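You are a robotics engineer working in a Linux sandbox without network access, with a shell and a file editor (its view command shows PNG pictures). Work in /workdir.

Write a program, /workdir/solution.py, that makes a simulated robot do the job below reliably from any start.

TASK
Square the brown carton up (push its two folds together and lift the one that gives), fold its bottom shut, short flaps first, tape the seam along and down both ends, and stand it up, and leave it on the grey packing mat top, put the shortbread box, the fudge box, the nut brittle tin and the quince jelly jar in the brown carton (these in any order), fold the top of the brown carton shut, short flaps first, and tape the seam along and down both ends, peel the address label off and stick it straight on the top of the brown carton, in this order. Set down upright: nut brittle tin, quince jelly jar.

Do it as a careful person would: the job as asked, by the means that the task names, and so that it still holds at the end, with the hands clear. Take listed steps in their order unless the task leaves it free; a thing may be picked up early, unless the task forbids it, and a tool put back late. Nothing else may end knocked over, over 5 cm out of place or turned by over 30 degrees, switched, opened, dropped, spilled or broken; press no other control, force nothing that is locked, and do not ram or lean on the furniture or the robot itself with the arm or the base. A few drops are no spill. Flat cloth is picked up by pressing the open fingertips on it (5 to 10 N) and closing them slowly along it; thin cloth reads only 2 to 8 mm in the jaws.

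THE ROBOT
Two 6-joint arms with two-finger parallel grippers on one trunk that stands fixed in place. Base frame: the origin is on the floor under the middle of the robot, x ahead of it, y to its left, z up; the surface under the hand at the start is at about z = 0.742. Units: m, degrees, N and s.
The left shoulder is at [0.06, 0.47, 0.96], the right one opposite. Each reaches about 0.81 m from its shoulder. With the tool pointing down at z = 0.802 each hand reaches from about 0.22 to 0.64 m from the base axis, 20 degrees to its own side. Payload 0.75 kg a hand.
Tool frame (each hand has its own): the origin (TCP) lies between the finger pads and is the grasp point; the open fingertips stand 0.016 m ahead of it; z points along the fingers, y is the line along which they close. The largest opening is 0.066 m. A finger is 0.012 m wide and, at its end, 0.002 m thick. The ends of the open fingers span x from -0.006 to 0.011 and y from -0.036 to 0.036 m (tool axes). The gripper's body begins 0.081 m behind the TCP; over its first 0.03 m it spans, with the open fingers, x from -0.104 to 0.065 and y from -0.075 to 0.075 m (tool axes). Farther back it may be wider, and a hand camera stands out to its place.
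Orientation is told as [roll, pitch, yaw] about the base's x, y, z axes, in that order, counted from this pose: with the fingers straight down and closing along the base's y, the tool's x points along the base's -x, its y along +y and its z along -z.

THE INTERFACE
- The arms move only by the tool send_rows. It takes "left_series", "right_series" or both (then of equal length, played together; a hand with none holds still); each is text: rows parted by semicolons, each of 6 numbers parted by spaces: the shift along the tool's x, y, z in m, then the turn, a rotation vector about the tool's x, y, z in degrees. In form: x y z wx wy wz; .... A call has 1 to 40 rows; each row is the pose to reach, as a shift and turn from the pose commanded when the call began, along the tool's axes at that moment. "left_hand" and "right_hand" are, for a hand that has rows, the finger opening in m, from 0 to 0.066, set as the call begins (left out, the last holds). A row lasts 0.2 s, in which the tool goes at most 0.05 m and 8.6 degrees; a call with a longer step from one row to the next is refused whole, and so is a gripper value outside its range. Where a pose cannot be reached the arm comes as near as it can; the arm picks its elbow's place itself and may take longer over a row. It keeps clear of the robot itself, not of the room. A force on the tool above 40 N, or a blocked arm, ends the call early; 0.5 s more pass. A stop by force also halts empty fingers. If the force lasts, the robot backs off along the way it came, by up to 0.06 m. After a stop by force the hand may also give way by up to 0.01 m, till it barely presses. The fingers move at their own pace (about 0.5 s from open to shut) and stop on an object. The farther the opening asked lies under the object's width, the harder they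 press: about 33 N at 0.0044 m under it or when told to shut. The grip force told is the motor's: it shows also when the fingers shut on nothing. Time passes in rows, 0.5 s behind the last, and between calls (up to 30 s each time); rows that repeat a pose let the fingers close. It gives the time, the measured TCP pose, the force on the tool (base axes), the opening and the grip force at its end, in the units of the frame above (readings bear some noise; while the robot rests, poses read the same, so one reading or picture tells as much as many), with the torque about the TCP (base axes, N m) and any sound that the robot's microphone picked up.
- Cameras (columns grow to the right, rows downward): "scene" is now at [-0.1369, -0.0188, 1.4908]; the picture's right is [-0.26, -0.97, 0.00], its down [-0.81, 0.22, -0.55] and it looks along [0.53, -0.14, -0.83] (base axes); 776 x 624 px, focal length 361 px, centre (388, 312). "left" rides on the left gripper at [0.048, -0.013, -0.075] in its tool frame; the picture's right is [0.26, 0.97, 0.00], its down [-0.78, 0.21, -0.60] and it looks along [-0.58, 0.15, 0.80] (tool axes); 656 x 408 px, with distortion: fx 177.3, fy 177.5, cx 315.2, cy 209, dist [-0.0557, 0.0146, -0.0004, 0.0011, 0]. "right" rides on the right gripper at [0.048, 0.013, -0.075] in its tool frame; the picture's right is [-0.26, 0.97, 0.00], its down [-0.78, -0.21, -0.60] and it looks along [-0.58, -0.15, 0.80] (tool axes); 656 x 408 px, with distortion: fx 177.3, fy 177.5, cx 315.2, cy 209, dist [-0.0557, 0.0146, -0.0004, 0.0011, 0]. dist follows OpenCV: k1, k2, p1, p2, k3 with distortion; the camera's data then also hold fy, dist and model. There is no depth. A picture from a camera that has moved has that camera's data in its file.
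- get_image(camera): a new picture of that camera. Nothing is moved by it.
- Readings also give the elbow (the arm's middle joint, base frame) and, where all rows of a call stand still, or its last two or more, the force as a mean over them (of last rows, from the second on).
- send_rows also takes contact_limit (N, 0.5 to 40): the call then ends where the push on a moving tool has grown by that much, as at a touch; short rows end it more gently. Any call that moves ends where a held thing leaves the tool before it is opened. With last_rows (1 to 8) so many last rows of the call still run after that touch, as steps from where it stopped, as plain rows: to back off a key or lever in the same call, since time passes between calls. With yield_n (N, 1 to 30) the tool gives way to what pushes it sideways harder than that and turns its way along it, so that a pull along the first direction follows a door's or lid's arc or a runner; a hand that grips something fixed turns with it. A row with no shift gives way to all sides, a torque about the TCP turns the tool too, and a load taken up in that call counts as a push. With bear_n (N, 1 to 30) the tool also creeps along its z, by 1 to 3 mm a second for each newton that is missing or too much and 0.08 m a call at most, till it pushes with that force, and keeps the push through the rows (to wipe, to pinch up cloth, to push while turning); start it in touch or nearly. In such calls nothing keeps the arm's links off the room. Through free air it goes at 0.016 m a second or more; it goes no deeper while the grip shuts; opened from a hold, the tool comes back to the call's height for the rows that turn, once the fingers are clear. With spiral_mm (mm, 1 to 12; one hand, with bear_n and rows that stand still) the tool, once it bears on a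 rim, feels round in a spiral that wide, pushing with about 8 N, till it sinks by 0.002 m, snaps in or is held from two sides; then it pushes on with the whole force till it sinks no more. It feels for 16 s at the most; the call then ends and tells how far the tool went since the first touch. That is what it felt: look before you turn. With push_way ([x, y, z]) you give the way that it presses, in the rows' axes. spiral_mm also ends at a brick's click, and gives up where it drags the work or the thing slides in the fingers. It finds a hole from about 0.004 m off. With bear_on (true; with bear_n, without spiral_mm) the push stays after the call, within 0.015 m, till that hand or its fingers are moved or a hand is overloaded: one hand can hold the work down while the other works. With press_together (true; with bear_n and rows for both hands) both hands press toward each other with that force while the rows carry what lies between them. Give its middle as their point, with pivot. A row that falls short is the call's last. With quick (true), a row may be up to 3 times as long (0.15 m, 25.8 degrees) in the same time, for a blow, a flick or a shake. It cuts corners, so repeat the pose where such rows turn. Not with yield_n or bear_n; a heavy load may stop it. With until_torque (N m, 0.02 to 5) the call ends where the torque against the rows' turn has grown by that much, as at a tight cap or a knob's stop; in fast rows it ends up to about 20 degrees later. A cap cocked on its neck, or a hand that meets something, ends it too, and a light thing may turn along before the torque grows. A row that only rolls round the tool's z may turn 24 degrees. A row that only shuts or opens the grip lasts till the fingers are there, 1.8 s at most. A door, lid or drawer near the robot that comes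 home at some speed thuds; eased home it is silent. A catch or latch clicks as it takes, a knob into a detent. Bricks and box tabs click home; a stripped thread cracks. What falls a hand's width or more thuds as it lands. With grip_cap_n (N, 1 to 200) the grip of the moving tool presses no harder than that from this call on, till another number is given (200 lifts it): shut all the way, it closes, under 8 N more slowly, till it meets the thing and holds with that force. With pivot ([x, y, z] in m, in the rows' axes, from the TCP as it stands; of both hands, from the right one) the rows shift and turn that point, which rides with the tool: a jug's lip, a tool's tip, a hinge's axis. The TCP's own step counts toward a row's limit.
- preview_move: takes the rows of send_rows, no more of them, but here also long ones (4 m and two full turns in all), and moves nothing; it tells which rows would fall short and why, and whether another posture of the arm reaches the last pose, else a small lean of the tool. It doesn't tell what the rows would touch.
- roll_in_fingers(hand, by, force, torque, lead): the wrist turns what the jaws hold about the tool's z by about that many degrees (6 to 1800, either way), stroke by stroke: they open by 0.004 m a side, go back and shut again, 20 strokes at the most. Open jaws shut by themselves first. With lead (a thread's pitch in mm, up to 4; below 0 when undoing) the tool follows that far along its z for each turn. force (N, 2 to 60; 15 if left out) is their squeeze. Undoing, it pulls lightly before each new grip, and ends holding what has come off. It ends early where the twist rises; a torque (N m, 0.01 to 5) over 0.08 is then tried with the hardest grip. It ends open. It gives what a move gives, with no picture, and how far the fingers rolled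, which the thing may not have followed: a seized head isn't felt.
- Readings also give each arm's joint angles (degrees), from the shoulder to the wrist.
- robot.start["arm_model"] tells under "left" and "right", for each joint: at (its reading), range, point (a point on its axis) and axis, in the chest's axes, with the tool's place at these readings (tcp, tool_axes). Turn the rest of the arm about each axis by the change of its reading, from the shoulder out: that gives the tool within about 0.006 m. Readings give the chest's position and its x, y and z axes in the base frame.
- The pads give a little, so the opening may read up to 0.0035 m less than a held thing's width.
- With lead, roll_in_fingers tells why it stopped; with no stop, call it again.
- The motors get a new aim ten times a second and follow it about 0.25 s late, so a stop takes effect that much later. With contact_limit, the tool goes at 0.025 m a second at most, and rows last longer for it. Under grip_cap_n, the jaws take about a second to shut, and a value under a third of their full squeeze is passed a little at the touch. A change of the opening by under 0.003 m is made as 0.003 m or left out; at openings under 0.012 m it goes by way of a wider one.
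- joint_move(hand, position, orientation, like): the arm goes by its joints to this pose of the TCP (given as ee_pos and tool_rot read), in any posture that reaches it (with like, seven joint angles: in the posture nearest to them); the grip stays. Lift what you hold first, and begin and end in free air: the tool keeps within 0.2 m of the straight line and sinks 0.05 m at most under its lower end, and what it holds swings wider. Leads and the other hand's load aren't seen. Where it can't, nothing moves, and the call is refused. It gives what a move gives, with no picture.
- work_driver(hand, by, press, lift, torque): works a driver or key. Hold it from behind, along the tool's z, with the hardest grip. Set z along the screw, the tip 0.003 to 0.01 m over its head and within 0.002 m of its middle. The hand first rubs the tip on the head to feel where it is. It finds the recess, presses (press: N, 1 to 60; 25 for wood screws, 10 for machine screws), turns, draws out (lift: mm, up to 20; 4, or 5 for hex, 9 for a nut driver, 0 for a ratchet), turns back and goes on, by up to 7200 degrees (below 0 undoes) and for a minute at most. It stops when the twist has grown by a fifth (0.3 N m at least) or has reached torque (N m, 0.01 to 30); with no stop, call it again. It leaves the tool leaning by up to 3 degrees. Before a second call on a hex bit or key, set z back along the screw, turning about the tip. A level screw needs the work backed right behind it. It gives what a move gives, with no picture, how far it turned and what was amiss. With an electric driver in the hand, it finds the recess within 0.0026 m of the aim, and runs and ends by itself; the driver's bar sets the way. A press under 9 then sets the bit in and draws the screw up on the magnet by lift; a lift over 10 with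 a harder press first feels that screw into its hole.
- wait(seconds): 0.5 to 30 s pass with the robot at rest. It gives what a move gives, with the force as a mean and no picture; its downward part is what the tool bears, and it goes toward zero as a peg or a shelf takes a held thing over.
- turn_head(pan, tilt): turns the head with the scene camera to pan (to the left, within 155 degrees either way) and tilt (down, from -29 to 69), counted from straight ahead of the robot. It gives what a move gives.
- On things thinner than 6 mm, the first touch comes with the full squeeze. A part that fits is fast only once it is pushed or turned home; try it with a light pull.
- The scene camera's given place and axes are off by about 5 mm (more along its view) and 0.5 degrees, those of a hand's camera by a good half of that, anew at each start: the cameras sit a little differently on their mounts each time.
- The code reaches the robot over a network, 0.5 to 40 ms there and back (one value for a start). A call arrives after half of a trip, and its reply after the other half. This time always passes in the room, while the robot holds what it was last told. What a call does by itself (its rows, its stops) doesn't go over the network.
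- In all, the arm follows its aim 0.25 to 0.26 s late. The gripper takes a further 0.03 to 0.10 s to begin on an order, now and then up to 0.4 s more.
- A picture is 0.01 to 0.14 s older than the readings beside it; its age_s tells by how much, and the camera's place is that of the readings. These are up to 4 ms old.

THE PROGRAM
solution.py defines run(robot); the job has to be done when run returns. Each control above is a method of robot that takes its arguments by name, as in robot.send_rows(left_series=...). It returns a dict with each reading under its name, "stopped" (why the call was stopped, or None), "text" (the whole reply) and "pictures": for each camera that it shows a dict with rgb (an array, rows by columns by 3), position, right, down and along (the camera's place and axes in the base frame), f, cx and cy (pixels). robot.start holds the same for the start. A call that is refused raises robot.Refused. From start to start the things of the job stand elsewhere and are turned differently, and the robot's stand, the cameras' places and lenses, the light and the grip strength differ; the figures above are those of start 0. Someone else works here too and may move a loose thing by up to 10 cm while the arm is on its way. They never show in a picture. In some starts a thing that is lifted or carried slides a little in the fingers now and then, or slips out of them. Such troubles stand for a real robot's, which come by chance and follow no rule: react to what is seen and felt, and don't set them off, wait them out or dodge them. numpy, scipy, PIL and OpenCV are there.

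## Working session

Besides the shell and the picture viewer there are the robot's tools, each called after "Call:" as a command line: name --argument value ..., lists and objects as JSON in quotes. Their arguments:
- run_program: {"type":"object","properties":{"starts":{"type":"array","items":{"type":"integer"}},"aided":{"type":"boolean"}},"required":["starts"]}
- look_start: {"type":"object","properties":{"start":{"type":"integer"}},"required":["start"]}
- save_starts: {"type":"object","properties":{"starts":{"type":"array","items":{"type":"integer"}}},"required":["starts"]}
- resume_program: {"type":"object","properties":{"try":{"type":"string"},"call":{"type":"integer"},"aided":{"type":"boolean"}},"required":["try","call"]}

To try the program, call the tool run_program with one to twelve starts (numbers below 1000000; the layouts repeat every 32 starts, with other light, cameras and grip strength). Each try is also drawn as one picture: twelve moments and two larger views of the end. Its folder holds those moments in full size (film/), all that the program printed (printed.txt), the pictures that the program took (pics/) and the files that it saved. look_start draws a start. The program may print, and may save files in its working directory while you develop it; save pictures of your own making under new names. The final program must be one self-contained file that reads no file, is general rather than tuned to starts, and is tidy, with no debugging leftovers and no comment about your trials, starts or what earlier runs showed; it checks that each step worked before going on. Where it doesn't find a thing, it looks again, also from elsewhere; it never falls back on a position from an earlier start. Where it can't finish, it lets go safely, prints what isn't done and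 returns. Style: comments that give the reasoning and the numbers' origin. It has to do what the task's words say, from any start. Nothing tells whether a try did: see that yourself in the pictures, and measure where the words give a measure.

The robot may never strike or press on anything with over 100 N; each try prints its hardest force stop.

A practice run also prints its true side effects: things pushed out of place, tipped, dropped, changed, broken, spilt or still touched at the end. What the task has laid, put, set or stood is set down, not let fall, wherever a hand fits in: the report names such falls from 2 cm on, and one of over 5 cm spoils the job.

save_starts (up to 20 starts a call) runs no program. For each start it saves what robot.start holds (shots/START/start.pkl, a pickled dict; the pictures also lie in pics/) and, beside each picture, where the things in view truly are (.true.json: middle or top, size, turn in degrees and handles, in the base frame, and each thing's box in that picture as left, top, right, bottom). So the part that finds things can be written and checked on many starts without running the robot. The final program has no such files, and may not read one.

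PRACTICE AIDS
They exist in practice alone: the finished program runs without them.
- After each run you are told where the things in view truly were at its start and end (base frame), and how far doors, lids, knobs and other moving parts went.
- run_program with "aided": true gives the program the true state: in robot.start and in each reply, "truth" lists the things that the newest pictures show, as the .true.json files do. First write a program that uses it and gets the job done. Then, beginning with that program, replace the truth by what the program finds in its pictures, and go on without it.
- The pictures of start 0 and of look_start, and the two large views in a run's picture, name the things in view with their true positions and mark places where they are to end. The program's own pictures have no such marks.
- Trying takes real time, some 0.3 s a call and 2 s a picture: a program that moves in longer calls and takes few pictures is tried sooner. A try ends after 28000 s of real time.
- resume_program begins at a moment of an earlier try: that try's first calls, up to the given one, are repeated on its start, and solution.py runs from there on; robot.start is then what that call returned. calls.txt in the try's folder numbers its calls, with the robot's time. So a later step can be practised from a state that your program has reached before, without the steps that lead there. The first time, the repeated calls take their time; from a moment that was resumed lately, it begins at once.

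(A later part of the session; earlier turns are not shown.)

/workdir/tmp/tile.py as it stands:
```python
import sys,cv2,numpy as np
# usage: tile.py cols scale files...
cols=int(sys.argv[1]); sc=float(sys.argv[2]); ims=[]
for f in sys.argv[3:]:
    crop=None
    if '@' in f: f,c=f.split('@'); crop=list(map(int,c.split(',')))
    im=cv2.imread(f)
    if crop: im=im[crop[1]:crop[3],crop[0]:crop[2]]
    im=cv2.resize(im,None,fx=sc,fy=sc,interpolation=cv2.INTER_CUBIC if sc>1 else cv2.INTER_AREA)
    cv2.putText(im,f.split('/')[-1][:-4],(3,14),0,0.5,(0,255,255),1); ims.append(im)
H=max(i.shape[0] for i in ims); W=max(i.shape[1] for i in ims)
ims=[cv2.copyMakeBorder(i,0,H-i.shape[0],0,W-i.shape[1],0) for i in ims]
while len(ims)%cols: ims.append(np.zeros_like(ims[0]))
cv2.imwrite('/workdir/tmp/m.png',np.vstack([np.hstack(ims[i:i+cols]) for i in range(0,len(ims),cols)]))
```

```bash
cd /workdir; ls old; ls runs | head -40 | tr '\n' ' '; for f in old/e[1-8].py; do echo "--- $f"; head -30 $f | cut -c1-170; done 2>/dev/null | head -230
```

```text
base.py
carton.py
dbg.py
e1.py
e10.py
e11.py
e12.py
e13.py
e14.py
e15.py
e16.py
e17.py
e18.py
e19.py
e2.py
e20.py
e21.py
e22.py
e23.py
e24.py
e25.py
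e26.py
e27.py
e28.py
e29.py
e3.py
e4.py
e5.py
e6.py
e7.py
e8.py
e9.py
exp
fake.py
find.py
job1.py
job2.py
job3.py
job4.py
job5.py
kin.py
lib0.py
see.py
thing.py
003_start1 004_start1 005_start14 006_start14 007_start14 008_start14 009_start3 010_start14 010_start26 010_start3 011_start3 012_start3 013_start26 013_start3 014_start26 014_start3 014_start58 015_start26 015_start3 015_start58 016_start26 016_start3 017_start26 017_start3 018_start3 018_start35 018_start67 019_start3 019_start35 019_start67 020_start35 021_start3 021_start35 021_start67 022_start3 022_start35 022_start67 023_start23 023_start3 023_start4 --- old/e1.py
def run(robot):
    b = Bot(robot)
    print([m for m in dir(robot) if not m.startswith('_')])
    b.move('right', ([0.42, -0.5, 0.98], from_rpy([0, 0, 0])))
    print(b.last['pictures'].keys())
    b.pic('right')
    b.move('right', ([0.55, -0.52, 0.87], from_rpy([0, 0, 0]))); b.pic('right'); print(b.pose('right')[0]-b.cmd['right'][0], b.last['right_tool_rot'])
    b.move('right', ([0.62, -0.46, 0.85], from_rpy([0, -30, -30]))); b.pic('right'); print(b.pose('right')[0]-b.cmd['right'][0], b.last['right_tool_rot'])
    b.move('right', ([0.62, -0.46, 0.85], from_rpy([0, 0, -80]))); b.pic('right'); print(b.pose('right')[0]-b.cmd['right'][0], b.last['right_tool_rot'])
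    b.move('right', ([0.62, -0.52, 0.86], from_rpy([0, 0, 0])),([0.60, -0.58, 0.85], from_rpy([0, 0, 80]))); b.pic('right'); print(b.pose('right')[0]-b.cmd['right'][0], b
    b.move('right', ([0.5, -0.3, 1.0], from_rpy([0, 0, 0])), ([0.62, -0.2, 0.92], from_rpy([0, -30, 0]))); b.pic('right')
    b.move('right', ([0.4, -0.45, 1.05], from_rpy([0, 0, 0])))
    b.move('left', ([0.45, 0.3, 1.0], from_rpy([0, 0, 0])), ([0.55, 0.15, 0.87], from_rpy([0, -20, 0]))); b.pic('left')
    print(robot.preview_move(left_series='0 0 0 0 0 0; -0.3 0 0 0 0 0')['text'])
    print(b.last['text'])
    b.pic('scene')
--- old/e2.py
def run(robot):
    b = Bot(robot); t0=time.time()
    robot.turn_head(pan=0, tilt=35)
    Rr = frame([0, 1, 0], x=[-1, 0, 0]); Rl = frame([0, -1, 0], x=[0, 0, -1])
    b.send({'right': b.path('right', [([0.3, -0.2, 1.1], None), ([0.25, -0.03, 1.2], Rr)]), 'left': b.path('left', [([0.3, 0.25, 1.1], None), ([0.25, 0.05, 1.2], Rl)])})
    print(time.time()-t0, b.last['time_s'])
    print(b.last['text'])
    b.pic('scene'); print(time.time()-t0)
    b.pic('left'); b.pic('right'); print(time.time()-t0)
    b.send({'right': b.path('right', [(None,None)],n=4), 'left': b.path('left', [(None,None)],n=4)}, {'left':0,'right':0})
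    b.pic('scene');  b.pic('right'); print(time.time()-t0)
--- old/e3.py
def run(robot):
    b = Bot(robot)
    robot.turn_head(pan=-5, tilt=50)
    X, yL = 0.41, 0.125; yR = yL - 0.37; yp = yL - 0.22
    RL = tilted(-90, 29, 180); RR = tilted(90, 29, 180); O = (0.008, 0, 0.016)
    b.last = robot.joint_move(hand='left', position=[0.38, 0.12, 0.9], orientation=list(to_rpy(RL))); b.cmd['left'] = b.pose('left')
    b.last = robot.joint_move(hand='right', position=[0.38, -0.24, 0.9], orientation=list(to_rpy(RR))); b.cmd['right'] = b.pose('right')
    print(b.last['left_joint angles'], b.last['right_joint angles'])
    XL = X - 0.0
    b.send({'right': b.path('right', [tip([X, yR - 0.008, 0.78], RR, O)]), 'left': b.path('left', [tip([XL, yL + 0.008, 0.78], RL, O)])}, {'left': 0.06, 'right': 0.05})
    b.show('pre')
    for zr in (0.750, 0.747, 0.753):
        g = {'right': tip([X, yR - 0.008, zr], RR, O), 'left': tip([XL, yL + 0.008, 0.746], RL, O)}
        b.send({h: b.path(h, [g[h]], step=0.01) for h in g}); settle(b, g); b.show('down')
        print([(b.pose(h)[0] + b.pose(h)[1] @ A(*O)) for h in g])
        for k in range(4):
            b.send({h: b.path(h, [(b.cmd[h][0] + A(0, d * 0.014, 0), None)], step=0.005) for h, d in (('left', -0.8), ('right', 1))}); b.show('push')
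            print([(b.pose(h)[0] + b.pose(h)[1] @ A(*O)) for h in g])
        if zr == 0.75: b.snap('a1'); b.snap('a2', 'left'); b.snap('a3', 'right')
        if b.truth().get('brown carton left wall', {'now': 2})['now'] > 3: break
--- old/e4.py
def run(robot):
    robot = Spy(robot); b = Body(robot)
    robot.turn_head(pan=-5, tilt=50)
    X, yL = 0.46, 0.075; Y = yL - 0.26; hx = X - 0.051; hz = 0.752
    RL = aim(-90, 0, 0); TIP = vec(0.002, 0, 0.016)
    RR = aim(0, 35, 90); RR = RR if RR[1, 0] < 0 else aim(0, 35, -90)
    w = 0.05; O = vec(0.002, w / 2 + 0.001, 0.016)
    for h in HANDS: b.jump(h, *b.pose(h)); show(b, 'sync')
    b.move_both([{'right': ([0.36, Y, 0.95], RR), 'left': ([0.42, 0.1, 0.95], RL)}, {'right': put([hx - 0.092, Y, 0.76], RR, O), 'left': put([X, yL - 0.022, 0.78], RL, TI
    show(b, 'pre'); b.settle('left', 'right'); show(b, 'set')
    b.shift('left', -0.02 * EZ); b.touch('left', -EZ, 0.03); b.shift('left', -0.008 * EZ); b.touch('right', -EZ, 0.03); show(b, 'down')
    T = lambda: log('   tip', b.where('right', O))
    T(); z0 = b.where('right', O)[2]; hz = z0 + 0.011
    b.move('right', put([hx - 0.092, Y, z0 + 0.004], RR, O), step=0.005); b.settle('right'); show(b, 'hover'); T()
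    b.move('right', put([hx - 0.064, Y, z0 + 0.004], RR, O), step=0.005); show(b, 'in'); T()
    def arc(a, r=0.058, R=RR): return put([hx - r * cos(a), Y, hz + r * sin(a)], R, O)
    for a in (5, 15, 30, 45):
        b.move('right', arc(a), step=0.005); show(b, 'a%d' % a); T()
    snap(b, 'a1')
    b.move('right', arc(30), arc(15, 0.08), arc(20, 0.1), step=0.01); show(b, 'rel')
    b.wait(3); show(b, 'wait')
    a = -TRUTH['brown carton back bottom flap']['now']
    if a < 8: return
    b.move('right', arc(a - 12, 0.09), arc(a - 12, 0.06), arc(35, 0.05), step=0.01); show(b, 're')
    b.move('right', put([hx - 0.025 * cos(55) + 0.005, Y, hz + 0.025 * sin(55)], RR, TIP), step=0.01, jaws=0.02); show(b, 'deep')
    b.grip('right', 0.0); show(b, 'grip'); log(b.opening('right'))
    p = b.goal('right')[0].copy()
    for th in (8, 16, 30, 45):
        b.move('right', (p + vec(0, 0.15 * (1 - cos(th)), 0.15 * sin(th)), None), step=0.01); show(b, 'lift%d' % th)
        if th in (16, 45): snap(b, 'b%d' % th)
--- old/e5.py
import pickle
def run(robot):
    b = Bot(robot); rng = np.random.default_rng(int(abs(robot.start['left_ee_pos'][0]) * 1e4)); D = []; t0 = time.time()
    robot.turn_head(pan=-5, tilt=50)
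    H = {'left': A(0.36, 0.25, 1.0), 'right': A(0.36, -0.25, 1.0)}
    for h in H:
        b.last = robot.joint_move(hand=h, position=list(H[h]), orientation=[0, 0, 0]); b.cmd[h] = (H[h], DOWN)
    D.append((dict(b.cmd), {k: v for k, v in b.last.items() if k != 'pictures'}, None))
    for i in range(40):
        g = {}
        for h in H:
            while True:
                if i % 4 == 0:
                    p = A(rng.uniform(0.3, 0.52), SIDE[h] * rng.uniform(0.13, 0.35), rng.uniform(0.93, 1.03)); R = from_rpy([rng.uniform(-35, 35), rng.uniform(-35, 10), r
                else:
                    sc = (0.03, 0.01, 0.004)[i % 4 - 1]
                    p = b.cmd[h][0] + rng.normal(size=3) * sc * A(1, 1, 0.6); R = b.cmd[h][1]
                q = ik(h, p, R)
                if margin(q) > 8 and q[4] > 25 and q[2] > 30 and abs(p[1]) > 0.12 and p[2] > 0.9: break
            g[h] = b.path(h, [(p, R)])
        b.send(g); pics = None
        if i % 8 == 0: pics = {h: (b.pic(h), b.truth(b.shot)) for h in H}
        D.append((dict(b.cmd), {k: v for k, v in b.last.items() if k != 'pictures'}, pics))
    pickle.dump(D, open('D.pkl', 'wb')); print(time.time() - t0, t0)
--- old/e6.py
def square(b, X, yL, deep):
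    w = 0.06
    RL, sL = edgewise(0, 45, -1); RR, sR = edgewise(0, 45, -1)
    OL = vec(0.002, sL * (w / 2 + 0.002), 0.016); OR = vec(0.002, sR * (w / 2 + 0.002), 0.016)
    e = X - 0.126; y1 = yL - 0.12; y2 = yL - 0.345
    b.jump('right', *put([e, y2, 0.90], RR, OR), like=vec(57, 20, 130, -90, 40, -110)); b.jump('left', *put([e, y1 + 0.05, 0.90], RL, OL))
    b.move_both([{'left': put([e - 0.018, y1, 0.76], RL, OL), 'right': put([e - 0.018, y2, 0.76], RR, OR)}], {'left': w, 'right': w})
    b.settle('left', 'right'); show(b, 'pre')
    b.touch('left', -EZ, 0.035); zl = b.where('left', OL)[2]; b.touch('right', -EZ, 0.035); zr = b.where('right', OR)[2]; log('z', zl, zr)
    b.move_both([{'left': put([e - 0.018, y1, zl + 0.008], RL, OL), 'right': put([e - 0.018, y2, zr + 0.006], RR, OR)}]); b.settle('left'); show(b, 'hover')
    snap(b, 'l0', 'left'); snap(b, 'r0', 'right')
    x0 = TRUTH['brown carton front bottom flap']['centre'][0]
    for i in range(14):
        b.shift('left', 0.003 * EX)
        if TRUTH['brown carton front bottom flap']['centre'][0] > x0 + 0.0015: break
    show(b, 'fw'); log(b.where('left', OL)); b.touch('left', -EZ, 0.02); b.shift('left', -0.006 * EZ); show(b, 'pin'); log(b.where('left', OL))
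    snap(b, 'l1', 'left')
    ex = b.where('left', OL)[0]
    b.move('right', put([e - 0.018, y2, zr + 0.0015], RR, OR)); b.settle('right', within=0.001)
    b.move('right', put([ex + 0.014, y2, zr + 0.0015], RR, OR), step=0.005); show(b, 'under'); log(b.where('right', OR))
    snap(b, 'r1', 'right')
    def arc(th, dx=0.014): return put([ex + dx, yL - 0.22 - 0.125 * cos(th), zr + 0.125 * sin(th)], RR, OR)
    for th in (5, 10, 15, 22, 30):
        b.move('right', arc(th, 0.014 + th * 0.0003), step=0.005); show(b, 'th%d' % th)
        if th in (15, 30): snap(b, 's%d' % th)
    b.move('right', arc(15), arc(5), step=0.01); show(b, 'back')


def gunR(t, phi):
    x = -t * cos(phi) - EZ * sin(phi); y = EZ * cos(phi) - t * sin(phi); return np.stack([x, y, np.cross(x, y)], 1)
--- old/e7.py
def square(b, X, yL):
    w = 0.06
    RL, sL = edgewise(0, 45, -1); RR, sR = edgewise(50, 45, 1)
    OL = vec(0.002, sL * (w / 2 + 0.002), 0.016); OR = vec(0.002, sR * (w / 2 + 0.002), 0.016)
    e = X - 0.126; y1 = yL - 0.12; xr = X - 0.045; yr = yL - 0.37
    b.jump('right', *put([xr, yr, 0.90], RR, OR), like=vec(16,-3,131,-115,-26,2)); b.jump('left', *put([e, y1 + 0.05, 0.90], RL, OL))
    b.move_both([{'left': put([e - 0.018, y1, 0.752], RL, OL), 'right': put([xr, yr - 0.018, 0.752], RR, OR)}], {'left': w, 'right': w})
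    b.touch('left', -EZ, 0.035); zl = b.where('left', OL)[2]; b.touch('right', -EZ, 0.035); zr = b.where('right', OR)[2]; log('z', zl, zr)
    b.move_both([{'left': put([e - 0.018, y1, zl + 0.010], RL, OL), 'right': put([xr, yr - 0.018, zr + 0.003], RR, OR)}]); show(b, 'hover')
    x0 = TRUTH['brown carton front bottom flap']['centre'][0]; b.shift('left', 0.012 * EX)
    for i in range(14):
        b.shift('left', 0.003 * EX)
        if TRUTH['brown carton front bottom flap']['centre'][0] > x0 + 0.0015: break
    b.touch('left', -EZ, 0.02); b.shift('left', -0.018 * EZ); show(b, 'pin'); log(b.where('left', OL))
    b.move('right', put([xr, yr + 0.012, zr + 0.004], RR, OR), step=0.005); show(b, 'under'); f = b.where('right', OR); log(f)
    snap(b, 'r1', 'right')
    def arc(th, out=0.0):
        R = edgewise(50 + min(th, 60) / 3, 45 + min(th, 40) / 2, 1)[0]
        return put([f[0], f[1] + 0.003 + 0.15 * (1 - cos(th)) - out, zr + 0.15 * sin(th) - 0.01 * sin(th)], R, OR)
    for th in (5, 10, 20, 30, 45, 60):
        b.move('right', arc(th), step=0.006); show(b, 'th%d' % th)
        if th > 15 and TRUTH['brown carton left wall']['now'] < 5: snap(b, 's60'); return
    snap(b, 's60')
    b.move('right', arc(50), arc(40), step=0.008); show(b, 'back40')
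    b.move('right', arc(30), step=0.008); show(b, 'back30')
    b.move('right', arc(45), arc(60), arc(75), arc(90), step=0.008); show(b, 'th90')
    b.move('right', arc(105), step=0.008); show(b, 'th105'); snap(b, 's105')
    b.move('right', arc(90), step=0.008); show(b, 'back90')
    b.move('right', arc(75), step=0.008); show(b, 'back75')
    b.move('right', arc(70, 0.04), step=0.008); show(b, 'off'); b.wait(5); show(b, 'wait'); snap(b, 's2')
--- old/e8.py
def square(b, X, yL, tl):
    w = 0.06
    RL, sL = edgewise(0, tl, -1); RR, sR = edgewise(50, 45, 1)
    OL = vec(0.002, sL * 0.002, 0.016); OR = vec(0.002, sR * (w / 2 + 0.002), 0.016)
    e = X - 0.126; y1 = yL - 0.12; xr = X - 0.045; yr = yL - 0.37
    b.jump('right', *put([xr, yr, 0.90], RR, OR), like=vec(16,-3,131,-115,-26,2)); b.jump('left', *put([e, y1 + 0.05, 0.90], RL, OL))
    b.move_both([{'left': put([e - 0.018, y1, 0.752], RL, OL), 'right': put([xr, yr - 0.018, 0.752], RR, OR)}], {'left': 0.0, 'right': w})
    b.touch('left', -EZ, 0.035); zl = b.where('left', OL)[2]; b.touch('right', -EZ, 0.035); zr = b.where('right', OR)[2]; log('z', zl, zr)
    b.move_both([{'left': put([e - 0.018, y1, zl + 0.008], RL, OL), 'right': put([xr, yr - 0.018, zr + 0.003], RR, OR)}]); show(b, 'hover')
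    x0 = TRUTH['brown carton front bottom flap']['centre'][0]; b.shift('left', 0.012 * EX)
    for i in range(14):
        b.shift('left', 0.003 * EX)
        if TRUTH['brown carton front bottom flap']['centre'][0] > x0 + 0.0015: break
    b.shift('left', vec(0.004, 0, -0.02), step=0.005); show(b, 'pin'); log(b.where('left', OL))
    b.move('right', put([xr, yr + 0.006, zr + 0.004], RR, OR), step=0.005); show(b, 'under'); f = b.where('right', OR); log(f)
    def arc(th, out=0.0):
        R = edgewise(50 + min(th, 60) / 3, 45 + min(th, 40) / 2, 1)[0]
        return put([f[0], f[1] + 0.003 + 0.15 * (1 - cos(th)) - out, zr + 0.15 * sin(th) - 0.01 * sin(th)], R, OR)
    for th in (10, 20, 30, 45, 60):
        if th == 45:
            p, R = b.goal('left'); b.move('left', put(p + R @ OL, edgewise(0, max(tl, 42), -1)[0], OL), swing=3); show(b, 'lean')
        b.move('right', arc(th), step=0.006); show(b, 'th%d' % th)
        if th > 15 and TRUTH['brown carton left wall']['now'] < 5: snap(b, 's60'); return
    snap(b, 's60')
    b.move('right', arc(50), arc(40), step=0.008); show(b, 'back40')
    b.move('right', arc(30), step=0.008); show(b, 'back30')
    b.move('right', arc(45), arc(60), arc(75), arc(90), step=0.008); show(b, 'th90')
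    b.move('right', arc(105), step=0.008); show(b, 'th105'); snap(b, 's105')
    b.move('right', arc(90), step=0.008); show(b, 'back90')
    b.move('right', arc(75), step=0.008); show(b, 'back75')
```

```bash
cd /workdir; for r in 005_start14 006_start14 007_start14 008_start14; do echo "== $r"; ls runs/$r | tr '\n' ' '; head -c 2500 runs/$r/printed.txt; done; sed -n 30,60p old/e3.py
```

```text
== 005_start14
calls.txt film film.png pics printed.txt solution.py 6.375473260879517 6.0
time_s: 6.0
left_ee_pos: [0.2471, 0.0511, 1.1942]
left_tool_rot: [17.3, -88.9, -107.3]
left_wrist_force: [-3.7, 2.5, -1.2]
left_torque: [0.09, -0.05, 0.12]
left_opening: 0.066
left_finger_force: 0.0
left_joint angles: [49.5, -12.0, 0.0, 115.1, 103.3, 41.9, -108.9]
left_elbow: [0.0568, 0.473, 1.266]
right_ee_pos: [0.2478, -0.0332, 1.2074]
right_tool_rot: [90.6, -0.3, 0.1]
right_wrist_force: [-0.3, 0.0, 1.6]
right_torque: [-0.06, -0.06, 0.02]
right_opening: 0.066
right_finger_force: 0.1
right_joint angles: [51.6, -9.6, 0.0, 111.2, 105.0, 40.1, -19.2]
right_elbow: [0.066, -0.463, 1.2661]
left joints allow a turn about the tool's z of: [60.0, -280.0]
right joints allow a turn about the tool's z of: [190.0, -150.0]
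chest position: [0.0, -0.0, 0.9599]
chest axes: [[1.0, 0.0, 0.0], [0.0, 1.0, 0.0], [0.0, 0.0, 1.0]]
head pan, tilt: [0.0, 35.0]
9.510354280471802
13.559586524963379
18.42562484741211
== 006_start14
a0.png a15.png a55.png a95.png a99.png calls.txt film film.png pics printed.txt solution.py pre t=5 LW=2 BWk=178 LT=0 LB=0 BBk=0 BTk=0 FT=0 side[0.365, 0.015, 0.82] y-90 tNone rton[0.41, 0.015, 0.743] y-90 t0  gun[0.429, -0.363, 0.769] y5 t0 | l e[3 4 7] F[0 0 2] r e[-4  3  5] F[-4 -1  1]
down t=6 LW=2 BWk=178 LT=0 LB=0 BBk=0 BTk=0 FT=0 side[0.365, 0.015, 0.82] y-90 tNone rton[0.41, 0.015, 0.743] y-90 t0  gun[0.429, -0.359, 0.772] y4 t9 | l e[2 4 3] F[-3  2  2] r e[-2  9 10] F[-8 -2 13]
down t=7 LW=2 BWk=178 LT=0 LB=0 BTk=0 BBk=0 FT=0 side[0.365, 0.015, 0.82] y-90 tNone rton[0.41, 0.015, 0.743] y-90 t0  gun[0.431, -0.358, 0.773] y3 t9 | l e[3 2 8] F[-5  5 10] r e[ 2 10 16] F[-10  -3  24]
touch t=8 LW=2 LT=0 BWk=178 LB=0 FT=0 BTk=0 BBk=0 side[0.366, 0.018, 0.82] y-90 tNone rton[0.41, 0.018, 0.744] y-90 t0  gun[0.433, -0.354, 0.777] y2 t14 | l e[8 9 8] F[-9 11 15] r e[ 4  2 13] F[-10  -8  23]
th0 t=9 LW=2 LT=0 BWk=178 LB=0 FT=0 BTk=0 BBk=0 side[0.367, 0.019, 0.82] y-89 tNone rton[0.412, 0.019, 0.743] y-89 t0  gun[0.435, -0.352, 0.772] y0 t9 | l e[8 9 8] F[-8 11 15] r e[  9 -10  12] F[ -9 -12  20]
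th4 t=10 LW=2 LT=0 BWk=178 LB=0 FT=0 BTk=0 BBk=0 side[0.367, 0.019, 0.82] y-89 tNone rton[0.412, 0.019, 0.743] y-89 t0  gun[0.434, -0.352, 0.772] y0 t9 | l e[9 9 8] F[-7 10 15] r e[  9 -10   2] F[ 1 -6  5]
th8 t=11 LW=2 LT=0 BWk=178 LB=0 BTk=0 FT=0 BBk=0 side[0.367, 0.018, 0.82] y-90 tNone rton[0.411, 0.019, 0.743] y-90 t0  gun[0.434, -0.357, 0.769] y0 t0 | l e[9 8 8] F[-7 10 14] r e[ 4 -6 -4] F[ 3 -2 -3]
th15 t=12 LW=2 BWk=178 LT=0 LB=0 BBk=0 BTk=0 FT=0 side[0.367, 0.018, 0.82] y-90 tNone rton[0.411, 0.018, 0.743] y-90 t0  gun[0.434, -0.357, 0.769] y0 t0 | l e[10  7  8] F[-4  7 14] r e[-2  2 -5] F[ 4  2 -3]
th25 t=13 LW=2 BWk=178 LT=0 LB=0 BBk=0 FT=0 BTk=0 side[0.367, 0.017, 0.82] y-90 tNone rton[0.411, 0.017, 0.743] y-90 t0  gun[0.434, -0.357, 0.769] y0 t0 | l e[10  7  8] F[-5  7 13] r e[-4  0 -7] F[ 0  0 -4]
th40 t=15 LW=2 BWk=178 LT=0 LB=0 BBk=0 FT=0 BTk=0 FB=0 side[0.367, 0.017, 0.82] y-90 tNone rton[0.412, 0.017, 0.743] y-90 t0 | l e[10  7  8] F[-4  7 13] r e[-4 -1 -8] F[ 0  1 -4]
th55 t=16 LW=2 LT=0 BWk=178 LB=0 FT=0 BBk=0 BTk=0 FB=0 side[0.367, 0.017, 0.82] y-90 tNone rton[0.412, 0.017, 0.743] y-90 t0 | l e[10  6  8] F[-4  6 13] r e[-3 -2 -8] F[ 0  0 -4]
th70 t=18 LW=2 LT=0 LB=0 BWk=178 FT=0 FB=0 BBk=0 BTk=0 side[0.367, 0.017, 0.82] y-90 tNone rton[0.412, 0.017, 0.743] y-90 t0 | l e[10  6  8] F[-4  6 13] r e[-2 -2 -3] F[-2 -2 -2]
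th85 t=19 LW=2 LT=0 LB=0 FT=0 BWk=178 FB=0 BBk=0 BTk=0 side[0.367, 0.017, 0.82] y-90 tNone rton[0.412, 0.017, 0.743] y-9== 007_start14
a15.png a95.png a99.png calls.txt film film.png log.txt pics printed.txt solution.py == 008_start14
a1.png a2.png a3.png calls.txt film film.png log.txt pics printed.txt solution.py 
```

```bash
cd /workdir; cut -c1-260 runs/007_start14/log.txt | head -24; echo; cut -c1-260 runs/008_start14/log.txt | head -24; python3 tmp/tile.py 3 1 runs/008_start14/a1.png runs/008_start14/a2.png runs/008_start14/a3.png
```

```text
pre t=5 Bw178 Lw2 rton[0.41, 0.015, 0.743] y-90 t0  gun[0.429, -0.363, 0.769] y5 t0 | l e[4 5 7] F[0 0 2] r e[-4  2  4] F[-4 -2  1]
down t=6 Bw178 Lw2 rton[0.41, 0.015, 0.743] y-90 t0  gun[0.429, -0.363, 0.769] y5 t0 | l e[5 3 8] F[-4  5 10] r e[-1  3  8] F[-8 -6 14]
touch t=8 Bw178 Lw2 rton[0.41, 0.017, 0.743] y-90 t0  gun[0.429, -0.363, 0.769] y5 t0 | l e[ 9 17  7] F[-16  19  21] r e[  1 -12   6] F[-16 -15  22]
th0 t=9 Bw178 Lw2 rton[0.411, 0.019, 0.743] y-89 t0  gun[0.429, -0.363, 0.769] y5 t0 | l e[ 8 17  8] F[-16  20  23] r e[  6 -22   2] F[ -6 -14   6]
th4 t=10 Bw178 Lw2 rton[0.411, 0.019, 0.743] y-90 t0  gun[0.429, -0.363, 0.769] y5 t0 | l e[ 8 17  8] F[-17  20  23] r e[  4 -22  -8] F[  0 -10  -3]
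th8 t=10 Bw178 Lw2 rton[0.41, 0.019, 0.745] y-90 t1  gun[0.429, -0.363, 0.769] y5 t0 | l e[ 8 17  8] F[-16  20  22] r e[  2 -23 -11] F[  0 -11  -5]
th15 t=12 Bw178 Lw2 rton[0.411, 0.019, 0.75] y-89 t3  gun[0.429, -0.363, 0.769] y5 t0 | l e[ 8 17  8] F[-16  21  23] r e[  4 -25 -12] F[  0 -10  -4]
th25 t=13 Bw178 Lw2 rton[0.413, 0.021, 0.757] y-88 t7  gun[0.429, -0.363, 0.769] y5 t0 | l e[ 8 18  7] F[-15  21  24] r e[ 12 -28  -9] F[  6 -12  -2]
th40 t=14 Bw178 Lw2 rton[0.415, 0.024, 0.766] y-87 t12  gun[0.429, -0.363, 0.769] y5 t0 | l e[ 8 19  7] F[-16  21  24] r e[ 19 -39  -9] F[  5 -19   2]
STOP time_s: 16.0
left_ee_pos: [0.4178, 0.1369, 0.7588]
left_tool_rot: [-0.5, -4.5, -88.1]
left_wrist_force: [-3.0, 2.6, 6.5]
left_torque: [0.09, -0.32, 0.17]
left_opening: 0.0593
left_finger_force: 0.1
left_joint angles: [41.5, 41.7, 0.0, 86.7, 4.7, 49.0, -49.6]
left_elbow: [0.243, 0.308, 1.144]
right_ee_pos: [0.4436, -0.2383, 0.8584]
right_tool_rot: [-3.0, -29.7, 89.0]
right_wrist_force: [1.2, -0.3, 
th55 t=16 Bw178 Lw2 rton[0.42, 0.024, 0.773] y-85 t16  gun[0.429, -0.363, 0.769] y5 t0 | l e[ 8 17  8] F[-3  3  6] r e[0 0 0] F[1 0 1]
STOP time_s: 19.3
left_ee_pos: [0.432, 0.1595, 0.7584]

[38.2, 18.3, 0.0, 102.7, 32.3, 45.5, 108.1] [22.7, 9.6, 0.0, 117.2, 36.3, 48.9, 89.0]
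pre t=6 Bw178 Lw2.0 rton[0.41, 0.015, 0.743] y-90 t0 | l e[-1  0 -1] F[-2  0  2] r e[-1  1  6] F[-2 -2  2]
down t=9 Bw178 Lw2.0 rton[0.41, 0.015, 0.743] y-90 t0 | l e[ -7 -13   7] F[-6 -2 17] r e[ 0 16 21] F[-10   1  25]
[array([ 0.4116, -0.2471,  0.756 ]), array([0.4092, 0.1279, 0.7486])]
push t=10 Bw178 Lw2.0 rton[0.41, 0.015, 0.743] y-90 t0 | l e[-5 -3  6] F[-12   9  19] r e[ 6  3 20] F[-13  -6  28]
[array([ 0.4175, -0.2464,  0.7554]), array([0.4111, 0.1266, 0.7474])]
STOP stopped in row 3 (right hand): the force on the tool passed its limit at 40 N (the readings are from after the stop); the commanded pose is now the measured one
push t=12 Bw178 Lw2.0 rton[0.414, 0.015, 0.743] y-90 t0 | l e[0 0 0] F[-4  4  7] r e[0 0 0] F[-2 -2  5]
[array([ 0.4204, -0.246 ,  0.7556]), array([0.4163, 0.1262, 0.7478])]
push t=13 Bw178 Lw2.0 rton[0.418, 0.015, 0.743] y-90 t0 | l e[ 4 11  1] F[-7 11  6] r e[  3 -14   1] F[-3 -9  5]
[array([ 0.4233, -0.2465,  0.756 ]), array([0.4201, 0.1264, 0.7483])]
push t=14 Bw178 Lw2.0 rton[0.425, 0.015, 0.743] y-90 t0 | l e[10 22  1] F[-9 18 11] r e[ 11 -28   1] F[ -7 -18  11]
[array([ 0.4315, -0.2463,  0.7566]), array([0.4268, 0.1256, 0.7484])]
down t=16 Bw178 Lw2.0 Rw2.0 rton[0.417, 0.017, 0.743] y-90 t0 | l e[ 5 -3  3] F[ 6 -4  1] r e[14  9 17] F[ 4  3 23]
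[array([ 0.4142, -0.2512,  0.7525]), array([0.4104, 0.1326, 0.7468])]
push t=18 Bw178 Lw2.0 Rw2.0 rton[0.417, 0.017, 0.743] y-90 t0 | l e[6 7 3] F[-4  6  7] r e[15 -4 16] F[-2 -4 22]
[array([ 0.4151, -0.2506,  0.7515]), array([0.4112, 0.1317, 0.7471])]
push t=19 Bw178 Lw2.0 Rw2.0 rton[0.417, 0.015, 0.743] y-90 t0 | l e[ 6 14  3] F[-10  16  12] r e[ 18 -16  16] F[-10 -14  29]
[array([ 0.4181, -0.2487,  0.7515]), array([0.4116, 0.1278, 0.747 ])]
STOP stopped in row 3 (right hand): the force on the tool passed its limit at 40 N (the readings are from after the stop); the commanded pose is now the measured one
push t=20 Bw178 Lw2.0 Rw2.0 rton[0.422, 0.015, 0.743] y-90 t0 | l e[0 0 0] F[0 2 6] r e[0 0 0] F[2 0 4]
[array([ 0.4226, -0.2485,  0.7516]), array([0.4156, 0.1273, 0.7476])]
push t=21 Bw178 Lw2.0 Rw2.0 rton[0.425, 0.015, 0.743] y-90 t0 | l e[ 4 11  0] F[-8 12  7] r e[  2 -14   0] F[-4 -9  7]
[array([ 0.4243, -0.2489,  0.7515]), array([0.4194, 0.1268, 0.7479])]
```

```bash
cd /workdir; ./lg 3 'MARK 5' 70 200; ./lg 1 'MARK 2' 30 200
```

```text
== runs/069_start3
=== MARK 5 fold the bottom's short flaps call 211 t 342 real 523
PLACE room 7 nr 1 c[460 -100 867] yaw-90 zt0 sk100 f[1 -1 3 -1 0 0 0 0]
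r carry_the_carton room 25 [1, 0, 1, 0] [31 12 73 1 94 56] 
#213 SEE c[476 -148 867] yaw-125 zt0 sk100 f[1 -1 3 -1 0 0 0 0] shown .24 err[3 -2 -1 -0 2] f[1 -0 2 -1]
#214 astride c[475 -148 868] yaw-124 zt0 sk97 f[0 -1 1 -0 0 -0 1 0] | r e[0 0 1] F[1 1 3] w50
#215 grip c[473 -147 868] yaw-123 zt0 sk97 f[0 -1 1 -0 -0 -0 1 0] | r e[0 2 -1] F[-0 -1 5] w2
#216 over c[441 -106 874] yaw-80 zt1 sk90 f[0 -6 1 -0 -0 -0 1 0] | r e[0 0 -2] F[-7 -4 -3] w2
#217 down c[441 -105 868] yaw-79 zt0 sk89 f[0 -1 1 -0 -0 -0 1 0] | r e[1 -0 -1] F[-6 -4 -2] w2
#221 SEE c[443 -104 867] yaw-79 zt0 sk90 f[1 0 1 -1 0 0 0 0] shown .23 err[4 -1 -1 0 0] f[1 1 1 -0]
r carry_the_carton room 19 [0, 0, 1, 0] [48 24 53 1 103 128] 
#223 SEE c[443 -104 867] yaw-80 zt0 sk90 f[1 1 1 -1 0 0 0 0] shown .23 err[4 -2 -1 -0 0] f[1 2 -0 -1]
#224 astride c[441 -105 868] yaw-79 zt0 sk89 f[0 -1 1 -0 -0 -0 1 0] | r e[0 -0 1] F[1 1 3] w51
#225 grip c[446 -104 868] yaw-79 zt0 sk89 f[1 -1 1 -0 -0 -0 1 0] | r e[1 0 -1] F[0 2 6] w2
#226 over c[463 -101 877] yaw-90 zt1 sk89 f[-2 -1 1 -0 -0 -0 1 0] | r e[-0 -1 -1] F[-5 -7 -4] w2
#227 down c[461 -99 868] yaw-89 zt0 sk89 f[1 -1 1 -0 -0 -0 1 0] | r e[-1 1 -0] F[-6 -6 -2] w2
#231 SEE c[462 -96 867] yaw-90 zt0 sk90 f[2 -1 2 -0 0 0 0 0] shown .28 err[3 -0 -1 -0 1] f[1 0 1 -0]
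l fold_a_short_flap room 7 [40, 0, 180] [29 21 76 55 62 100] 
r fold_a_short_flap room 7 [40, 0, 180] [5 10 94 57 78 82] 
#234 SEE c[462 -97 867] yaw-90 zt0 sk90 f[2 -1 2 -1 0 0 0 0] shown .28 err[4 -1 -1 -1 1] f[1 0 1 -1]
#235 beside c[460 -98 868] yaw-89 zt0 sk89 f[1 -1 1 -0 -0 -0 1 0] | l e[-2 -0 0] F[-6 4 1] w40 r e[-0 -1 1] F[1 1 2] w40
#236 half c[458 -98 868] yaw-89 zt0 sk89 f[1 65 1 60 -0 -0 1 0] | l e[5 3 3] F[-5 6 4] w40 r e[3 -3 1] F[-4 -3 4] w40
#237 over c[456 -99 868] yaw-89 zt0 sk89 f[1 121 1 121 -0 -0 1 0] | l e[0 -3 9] F[9 -14 6] w39 r e[0 8 11] F[3 7 20] w41
#242 SEE c[459 -96 867] yaw-90 zt0 sk90 f[1 71 2 75 0 0 0 0] shown .31 err[4 -0 -1 -0 1] f[-0 2 1 -46]
=== MARK 6 shut and tape the bottom call 243 t 404 real 616
#246 recheck tape gun [512 -397 5] score .27 err[-2 1 0]
#250 grip c[457 -99 868] yaw-89 zt0 sk89 f[1 70 1 121 -0 -0 1 0] | r e[-1 1 -0] F[-1 0 7] w22
PLACE room 8 nr 1 c[450 -110 867] yaw-20 zt0 sk90 f[1 71 2 75 0 0 0 0]
r carry_the_carton room 14 [0, 0, 1, 0] [49 32 41 0 108 139] 
#256 SEE c[459 -96 867] yaw-90 zt0 sk90 f[1 72 2 75 0 0 0 0] shown .31 err[4 -0 -1 -0 1] f[-0 2 1 6]
#257 astride c[457 -99 868] yaw-89 zt0 sk89 f[1 70 1 69 2 -0 1 0] | r e[1 1 1] F[1 1 2] w50
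#258 grip c[462 -99 868] yaw-89 zt0 sk89 f[1 70 1 69 1 -0 1 0] | r e[1 0 -1] F[4 5 8] w2
#259 over c[453 -113 877] yaw-20 zt1 sk88 f[-2 70 1 69 1 -0 1 0] | r e[-0 -0 -2] F[-5 -4 -2] w2
#260 down c[455 -113 868] yaw-19 zt0 sk88 f[0 70 1 69 1 -0 1 0] | r e[1 -0 -0] F[-6 -6 -2] w2
#264 SEE c[454 -112 867] yaw-19 zt0 sk89 f[3 68 4 27 0 0 0 0] shown .28 err[2 -1 -1 1 1] f[2 -2 4 -42]
l fold_a_long_flap room 22 [20, 55, 180] [34 32 58 -131 -62 -68] 
r fold_a_long_flap room 27 [0, 55, 180] [14 -8 115 -122 -54 -85] 
l hold_both_flaps room 10 [35, 42, 0] [60 33 58 -6 47 9] 
r hold_both_short_flaps room 3 [10, 180] [38 23 61 5 87 147] 
#267 SEE c[454 -112 867] yaw-18 zt0 sk87 f[0 68 1 26 0 0 0 0] shown .27 err[2 -1 -1 2 -1] f[-0 -2 0 -44]
#270 wedge c[458 -111 868] yaw-19 zt0 sk87 f[-1 99 1 92 -2 -0 1 0] | l e[-1 -1 1] F[-6 4 -1] w0 r e[2 3 10] F[2 1 16] w59
#271 left c[457 -114 868] yaw-19 zt0 sk87 f[-1 99 33 93 0 -0 1 0] | l e[33 25 3] F[-3 11 6] w0 r e[2 0 9] F[-4 -4 17] w59
#273 left c[431 -171 868] yaw-18 zt0 sk89 f[1 83 12 72 0 -0 -2 0] | l e[-4 3 -15] F[1 -1 2] w0 r e[1 -2 0] F[-5 -5 -4] w40
STOP 276 stopped in row 18 (right hand): the force on the tool passed its limit at 40 N (the readings are from after th
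STUCK 276 shut and tape the bottom stopped in row 18 (right hand): the force on the tool passed its limit at 40 N (the readings are from after the stop); the commanded pose is now the m
#286 SEE c[438 -154 867] yaw-19 zt0 sk89 f[4 71 11 21 0 0 0 0] shown .30 err[2 1 -1 0 0] f[4 -1 -1 -51]
#287 thing nut brittle tin [423 130 0] score 1.01 err[1 1 0]
#287 thing quince jelly jar [480 277 0] score 1.01 err[2 1 0]
#287 thing fudge box [315 159 25] score .98 err[1 1 -0]
#287 thing shortbread box [374 253 -2] score .81 err[1 1 0]
#287 thing label feeder [605 202 0] score .94 err[1 -0 0]
#287 thing tape gun [511 -397 30] score .89 err[-3 1 1]
PLACE room 4 nr 0 c[438 -154 867] yaw-19 zt0 sk89 f[4 71 11 21 0 0 0 0]
l fold_a_long_flap room 17 [20, 55, 180] [40 35 52 46 59 119] 
r fold_a_long_flap room 27 [0, 55, 180] [6 -12 118 59 61 90] 
l hold_both_flaps room 10 [35, 42, 0] [64 42 42 -9 55 13] 
r hold_both_short_flaps room 4 [18, 180] [33 10 82 12 74 139] 
#290 SEE c[438 -154 867] yaw-19 zt0 sk89 f[4 71 11 21 0 0 0 0] shown .29 err[2 1 -1 1 -1] f[4 -1 3 -51]
#294 wedge c[440 -155 868] yaw-20 zt0 sk90 f[-3 95 9 93 -5 -0 -2 0] | l e[-0 -1 -0] F[-5 5 -1] w0 r e[1 6 13] F[2 -0 20] w58
#295 left c[441 -156 868] yaw-20 zt0 sk90 f[-3 95 61 93 -5 -0 -2 0] | l e[7 3 5] F[-4 8 7] w0 r e[1 5 13] F[0 -1 23] w59
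#297 left c[438 -159 868] yaw-20 zt0 sk90 f[-1 90 88 90 -5 -0 -0 0] | l e[3 3 -0] F[1 -1 7] w0 r e[-1 2 3] F[2 -0 -3] w40
jump right 2 .025 .030
#301 right c[457 -105 868] yaw-20 zt0 sk90 f[2 90 90 90 -0 -0 -0 0] | l e[10 9 -8] F[1 1 5] w0 r e[0 -6 -8] F[1 -3 2] w0
#308 holding c[438 -95 868] yaw-9 zt0 sk90 f[-9 88 61 88 -1 -0 -0 0] | l e[-3 -3 10] F[5 -7 22] w62 r e[-2 -3 -9] F[-1 -1 3] w0
#311 SEE c[428 -109 867] yaw-19 zt0 sk92 f[89 90 90 90 0 0 0 0] shown .17 err[-9 -18 -1 -11 3] f[98 2 29 3]
r tape_the_seam room 20 [36] [12 41 58 -65 -61 84] 
#314 recheck tape gun [513 -399 29] score .24 err[-1 -1 0]
#317 grip c[438 -93 868] yaw-7 zt0 sk89 f[-9 88 61 87 -2 -0 -0 0] | l e[-3 -1 8] F[2 1 20] w62 r e[0 -0 -1] F[2 0 7] w22
#328 st [-166 50 105 0 0] [-166 -3 34 105 2] [-163 -5 31 106 2] m.96 F[-5 -0 -4] 
#330 st [-138 -50 118 0 0] [-143 -1 -63 117 1] [-138 -3 -64 118 2] m.94 F[-2 -1 -2] 
#332 st [-126 -50 118 4 1] [-139 15 -71 112 -3] [-135 10 -73 113 -3] m.89 F[14 2 -9] 
== runs/069_start1
=== MARK 2 open the carton call 75 t 96 real 142
PLACE room 7 nr 36 c[480 -190 748] yaw-102 zt90 sk2 f[0 0 0 0 0 0 0 0]
r drag_the_carton room 25 [15, 0, 0] [26 24 92 1 50 -4] 
#77 SEE c[511 -241 748] yaw-96 zt90 sk2 f[0 0 0 0 0 0 0 0] shown .26 err[3 -0 -0 0 0] f[0 0 0 0]
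#79 dragged c[490 -206 748] yaw-97 zt90 sk2 f[0 0 0 0 0 0 0 0] | r e[4 -7 5] F[1 -2 1] w66
#82 SEE c[494 -204 745] yaw-95 zt90 sk0 f[0 0 0 0 0 0 0 0] shown .27 err[6 0 -3 2 -2] f[-0 0 0 0]
PLACE room 8 nr 0 c[494 -204 745] yaw-95 zt90 sk0 f[0 0 0 0 0 0 0 0]
r lift_the_fold room 20 [55] [-6 4 131 -108 -36 -20] 
l pin_the_ledge room 8 [-20, 45] [73 50 62 -47 46 -15] 
#84 SEE c[492 -206 745] yaw-95 zt90 sk0 f[0 0 0 0 0 0 0 0] shown .23 err[4 -2 -3 2 -2] f[-0 0 0 0]
-.7 -.0 -.6 .2 -.7 .3 .1 .5 -.5 mat .7373 ledge .0045
#102 pin c[497 -208 748] yaw-102 zt90 sk2 f[-0 0 0 -1 0 0 0 0] | l e[1 -7 14] F[-5 9 12] w0
#103 SEE c[503 -210 745] yaw-101 zt90 sk0 f[0 0 0 0 0 0 0 0] shown .23 err[5 -2 -3 1 -2] f[0 0 0 1]
r lift_the_fold room 19 [55] [-5 2 134 -106 -34 -20] 
#110 under .7414 c[498 -208 748] yaw-102 zt90 sk2 f[-0 0 0 -1 0 0 0 0] | l e[2 -8 14] F[-2 5 10] w0 r e[5 -6 1] F[-5 -3 2] w60
#111 th30 c[509 -187 776] yaw-99 zt90 sk24 f[0 0 0 -1 0 0 0 0] | l e[8 -4 14] F[-2 5 9] w0 r e[6 -11 1] F[-1 -4 -5] w60
#112 th110 c[527 -82 820] yaw-86 zt90 sk90 f[0 5 -1 -1 0 0 0 0] | l e[12 -2 14] F[0 3 8] w0 r e[8 5 32] F[-9 -5 26] w57
#119 SEE c[718 -221 797] yaw-124 zt90 sk44 f[0 0 0 0 0 0 0 0] shown .04 err[381 219 -128 -77 -52] f[0 0 0 0]
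#120 SEE c[553 -49 802] yaw-179 zt90 sk50 f[0 0 0 0 0 0 0 0] shown .17 err[218 392 -122 36 -35] f[-1 -18 1 1]
=== MARK 3 stand it bottom up call 121 t 173 real 272
PLACE room -inf None
PLACE room -inf None
STUCK 121 stand it bottom up there is no place from which to go on with the carton
#123 SEE c[554 -48 802] yaw-179 zt90 sk50 f[0 0 0 0 0 0 0 0] shown .17 err[218 391 -123 36 -33] f[-1 -8 1 1]
#124 thing nut brittle tin [725 -152 0] score .19 err[205 -217 0]
#124 thing quince jelly jar [371 188 0] score 1.04 err[-3 -1 0]
#124 thing fudge box [417 76 176] score .92 err[-4 -0 1]
#124 thing shortbread box [506 156 -4] score .84 err[-3 -1 1]
#124 thing label feeder [661 147 -3] score .90 err[-6 -0 0]
#124 thing tape gun [354 57 -3] score .02 err[-248 594 -18]
```

```bash
cd /workdir; ./lg 3 '#332' 22 260; sed -n 1,80p dev/see.py
```

```text
== runs/069_start3
#332 st [-126 -50 118 4 1] [-139 15 -71 112 -3] [-135 10 -73 113 -3] m.89 F[14 2 -9] 
#334 st [-126 -50 118 8 2] [-138 24 -72 107 -4] [-135 23 -74 107 -3] m.85 F[14 2 -8] 
#336 st [-126 -35 118 8 2] [-133 17 -56 107 -1] [-135 22 -60 106 -2] m.87 F[4 0 -8] 
#338 st [-126 -20 118 8 2] [-132 11 -38 108 0] [-133 19 -42 107 -1] m.86 F[5 0 -9] 
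#340 st [-126 -5 118 8 2] [-135 16 -25 107 -1] [-134 18 -27 107 -1] m.84 F[4 -0 -10] 
#342 st [-130 4 116 0 0] [-141 18 -15 112 -4] [-135 14 -15 114 -3] m.90 F[-10 -2 -3] 
STOP 343 stopped in row 5 (right hand): the force on the tool passed its limit at 40 N (the readings are from after the
refused right [12. 37. 60. -92. -59. 104.] [-25. 10. 90. . -15. .] it found no way there; nothing moved
refused right [12. 37. 60. -92. -59. 104.] [-25. 10. 85. . 40. .] it found no way there; nothing moved
refused right [12. 37. 60. -92. -59. 104.] [-25. 10. 70. . 90. 80.] it found no way there; nothing moved
refused right [12. 37. 60. -92. -59. 104.] [6. 18. 73. -3. 87. 156.] it found no way there; nothing moved
jump right 2 .030 .123
refused right [12. 37. 60. -92. -59. 104.] [9. 18. 63. -47. 14. 130.] it found no way there; nothing moved
jump right 2 .030 .123
refused right [12. 37. 60. -92. -59. 104.] [9. 3. 58. -47. 14. 130.] it found no way there; nothing moved
jump right 2 .030 .123
refused right [12. 37. 60. -92. -59. 104.] [9. -12. 53. -47. 14. 130.] it found no way there; nothing moved
STUCK 344 shut and tape the bottom the right arm finds no way to [.51 -.431 1.019]
refused right [12. 38. 60. -91. -59. 104.] [-2. -33. 117. -3. 85. -2.] it found no way there; nothing moved
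jump right 2 .030 .111
refused right [12. 38. 60. -91. -59. 104.] [5. -7. 85. -47. 13. 51.] it found no way there; nothing moved
jump right 2 .030 .111


# ---------------------------------------------------------------- pictures

def blur(image, sigma):
    return cv2.GaussianBlur(image, (0, 0), sigma)


def sample(image, pixels):
    """Values between the pixels; 0 beyond the picture."""
    where = np.float32(pixels).reshape(-1, 1, 2)
    parts = [cv2.remap(image, where[i:i + 30000], None, cv2.INTER_LINEAR) for i in range(0, len(where), 30000)]
    return np.concatenate(parts).reshape(pixels.shape[:-1] + image.shape[2:])


def climb(score, start, steps, finest):
    """Pattern search for the highest score; the steps halve down to `finest` of their first size."""
    best, at, size = score(start), vec(*start), 1.0
    while size >= finest:
        before = best
        for step in np.diag(steps)[np.nonzero(steps)] * size:
            for way in (step, -step):
                tried = best
                while (value := score(at + way)) > best:
                    best, at = value, at + way
                if best > tried:
                    break
        if best == before:
            size /= 2
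    return best, at


class View:
    """A picture freed of its lens's distortion, with its camera's pose."""

    def __init__(self, picture):
        self.focal, self.middle = vec(picture["f"], picture.get("fy", picture["f"])), vec(picture["cx"], picture["cy"]) - 0.5
        axes = np.column_stack([picture["right"], picture["down"], picture["along"]])
        self.pose = self.told = vec(*picture["position"]), Rotation.from_matrix(axes).as_matrix()
        rgb = picture["rgb"]
        if picture.get("dist") is not None:
            rgb = cv2.undistort(rgb, np.vstack([np.column_stack([np.diag(self.focal), self.middle]), EZ]), vec(*picture["dist"]))
        self.rgb = np.float32(rgb)
        self.free = np.ones(rgb.shape[:2], np.float32)  # 0 where the robot is in the way

    def project(self, points, pose=None):
        p, R = pose or self.pose
        local = (points - p) @ R
        return self.middle + self.focal * local[..., :2] / np.maximum(local[..., 2:], 0.005)

    def onto(self, pixels, height):
        """Where the rays of these pixels meet a level plane."""
        rays = np.insert((pixels - self.middle) / self.focal, 2, 1.0, axis=-1) @ self.pose[1].T
        return self.pose[0] + rays * (height - self.pose[0][2]) / np.minimum(rays[..., 2:], -0.01)

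    def normals(self, points, along, pose=None):
        """Pixels of points on lines, and the lines' right-hand normals in the picture."""
        pixels = self.project(points, pose)
        run = self.project(points + 0.001 * along, pose) - pixels
        return pixels, run[..., ::-1] * (-1, 1) / (np.linalg.norm(run, axis=-1, keepdims=True) + 1e-9)

    def hide(self, solids, margin):
        """Mark what lies behind these convex solids."""
        covered = np.zeros(self.free.shape, np.uint8)
        for points in solids:
            cv2.fillConvexPoly(covered, cv2.convexHull(np.int32(self.project(points).clip(-9999, 9999))), 1)
        self.free[cv2.dilate(covered, np.ones((2 * margin + 1,) * 2, np.uint8)) > 0] = 0


class Stencil:
    """Evidence for a thing (-1 to 1 for each pixel) in a window around `point`, at twice the picture's size."""

    def __init__(self, view, evidence, point, radius):
        self.view = view
        half = int(radius * view.focal[0] / np.linalg.norm(point - view.pose[0]) * 2)
        self.origin = view.project(point) - half / 2
        grid = np.float32(self.origin + np.dstack(np.meshgrid(np.arange(2 * half), np.arange(2 * half))) / 2)
        self.evidence = cv2.remap(np.float32(evidence * view.free), grid, None, cv2.INTER_LINEAR)

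    def mask(self, solids):
```

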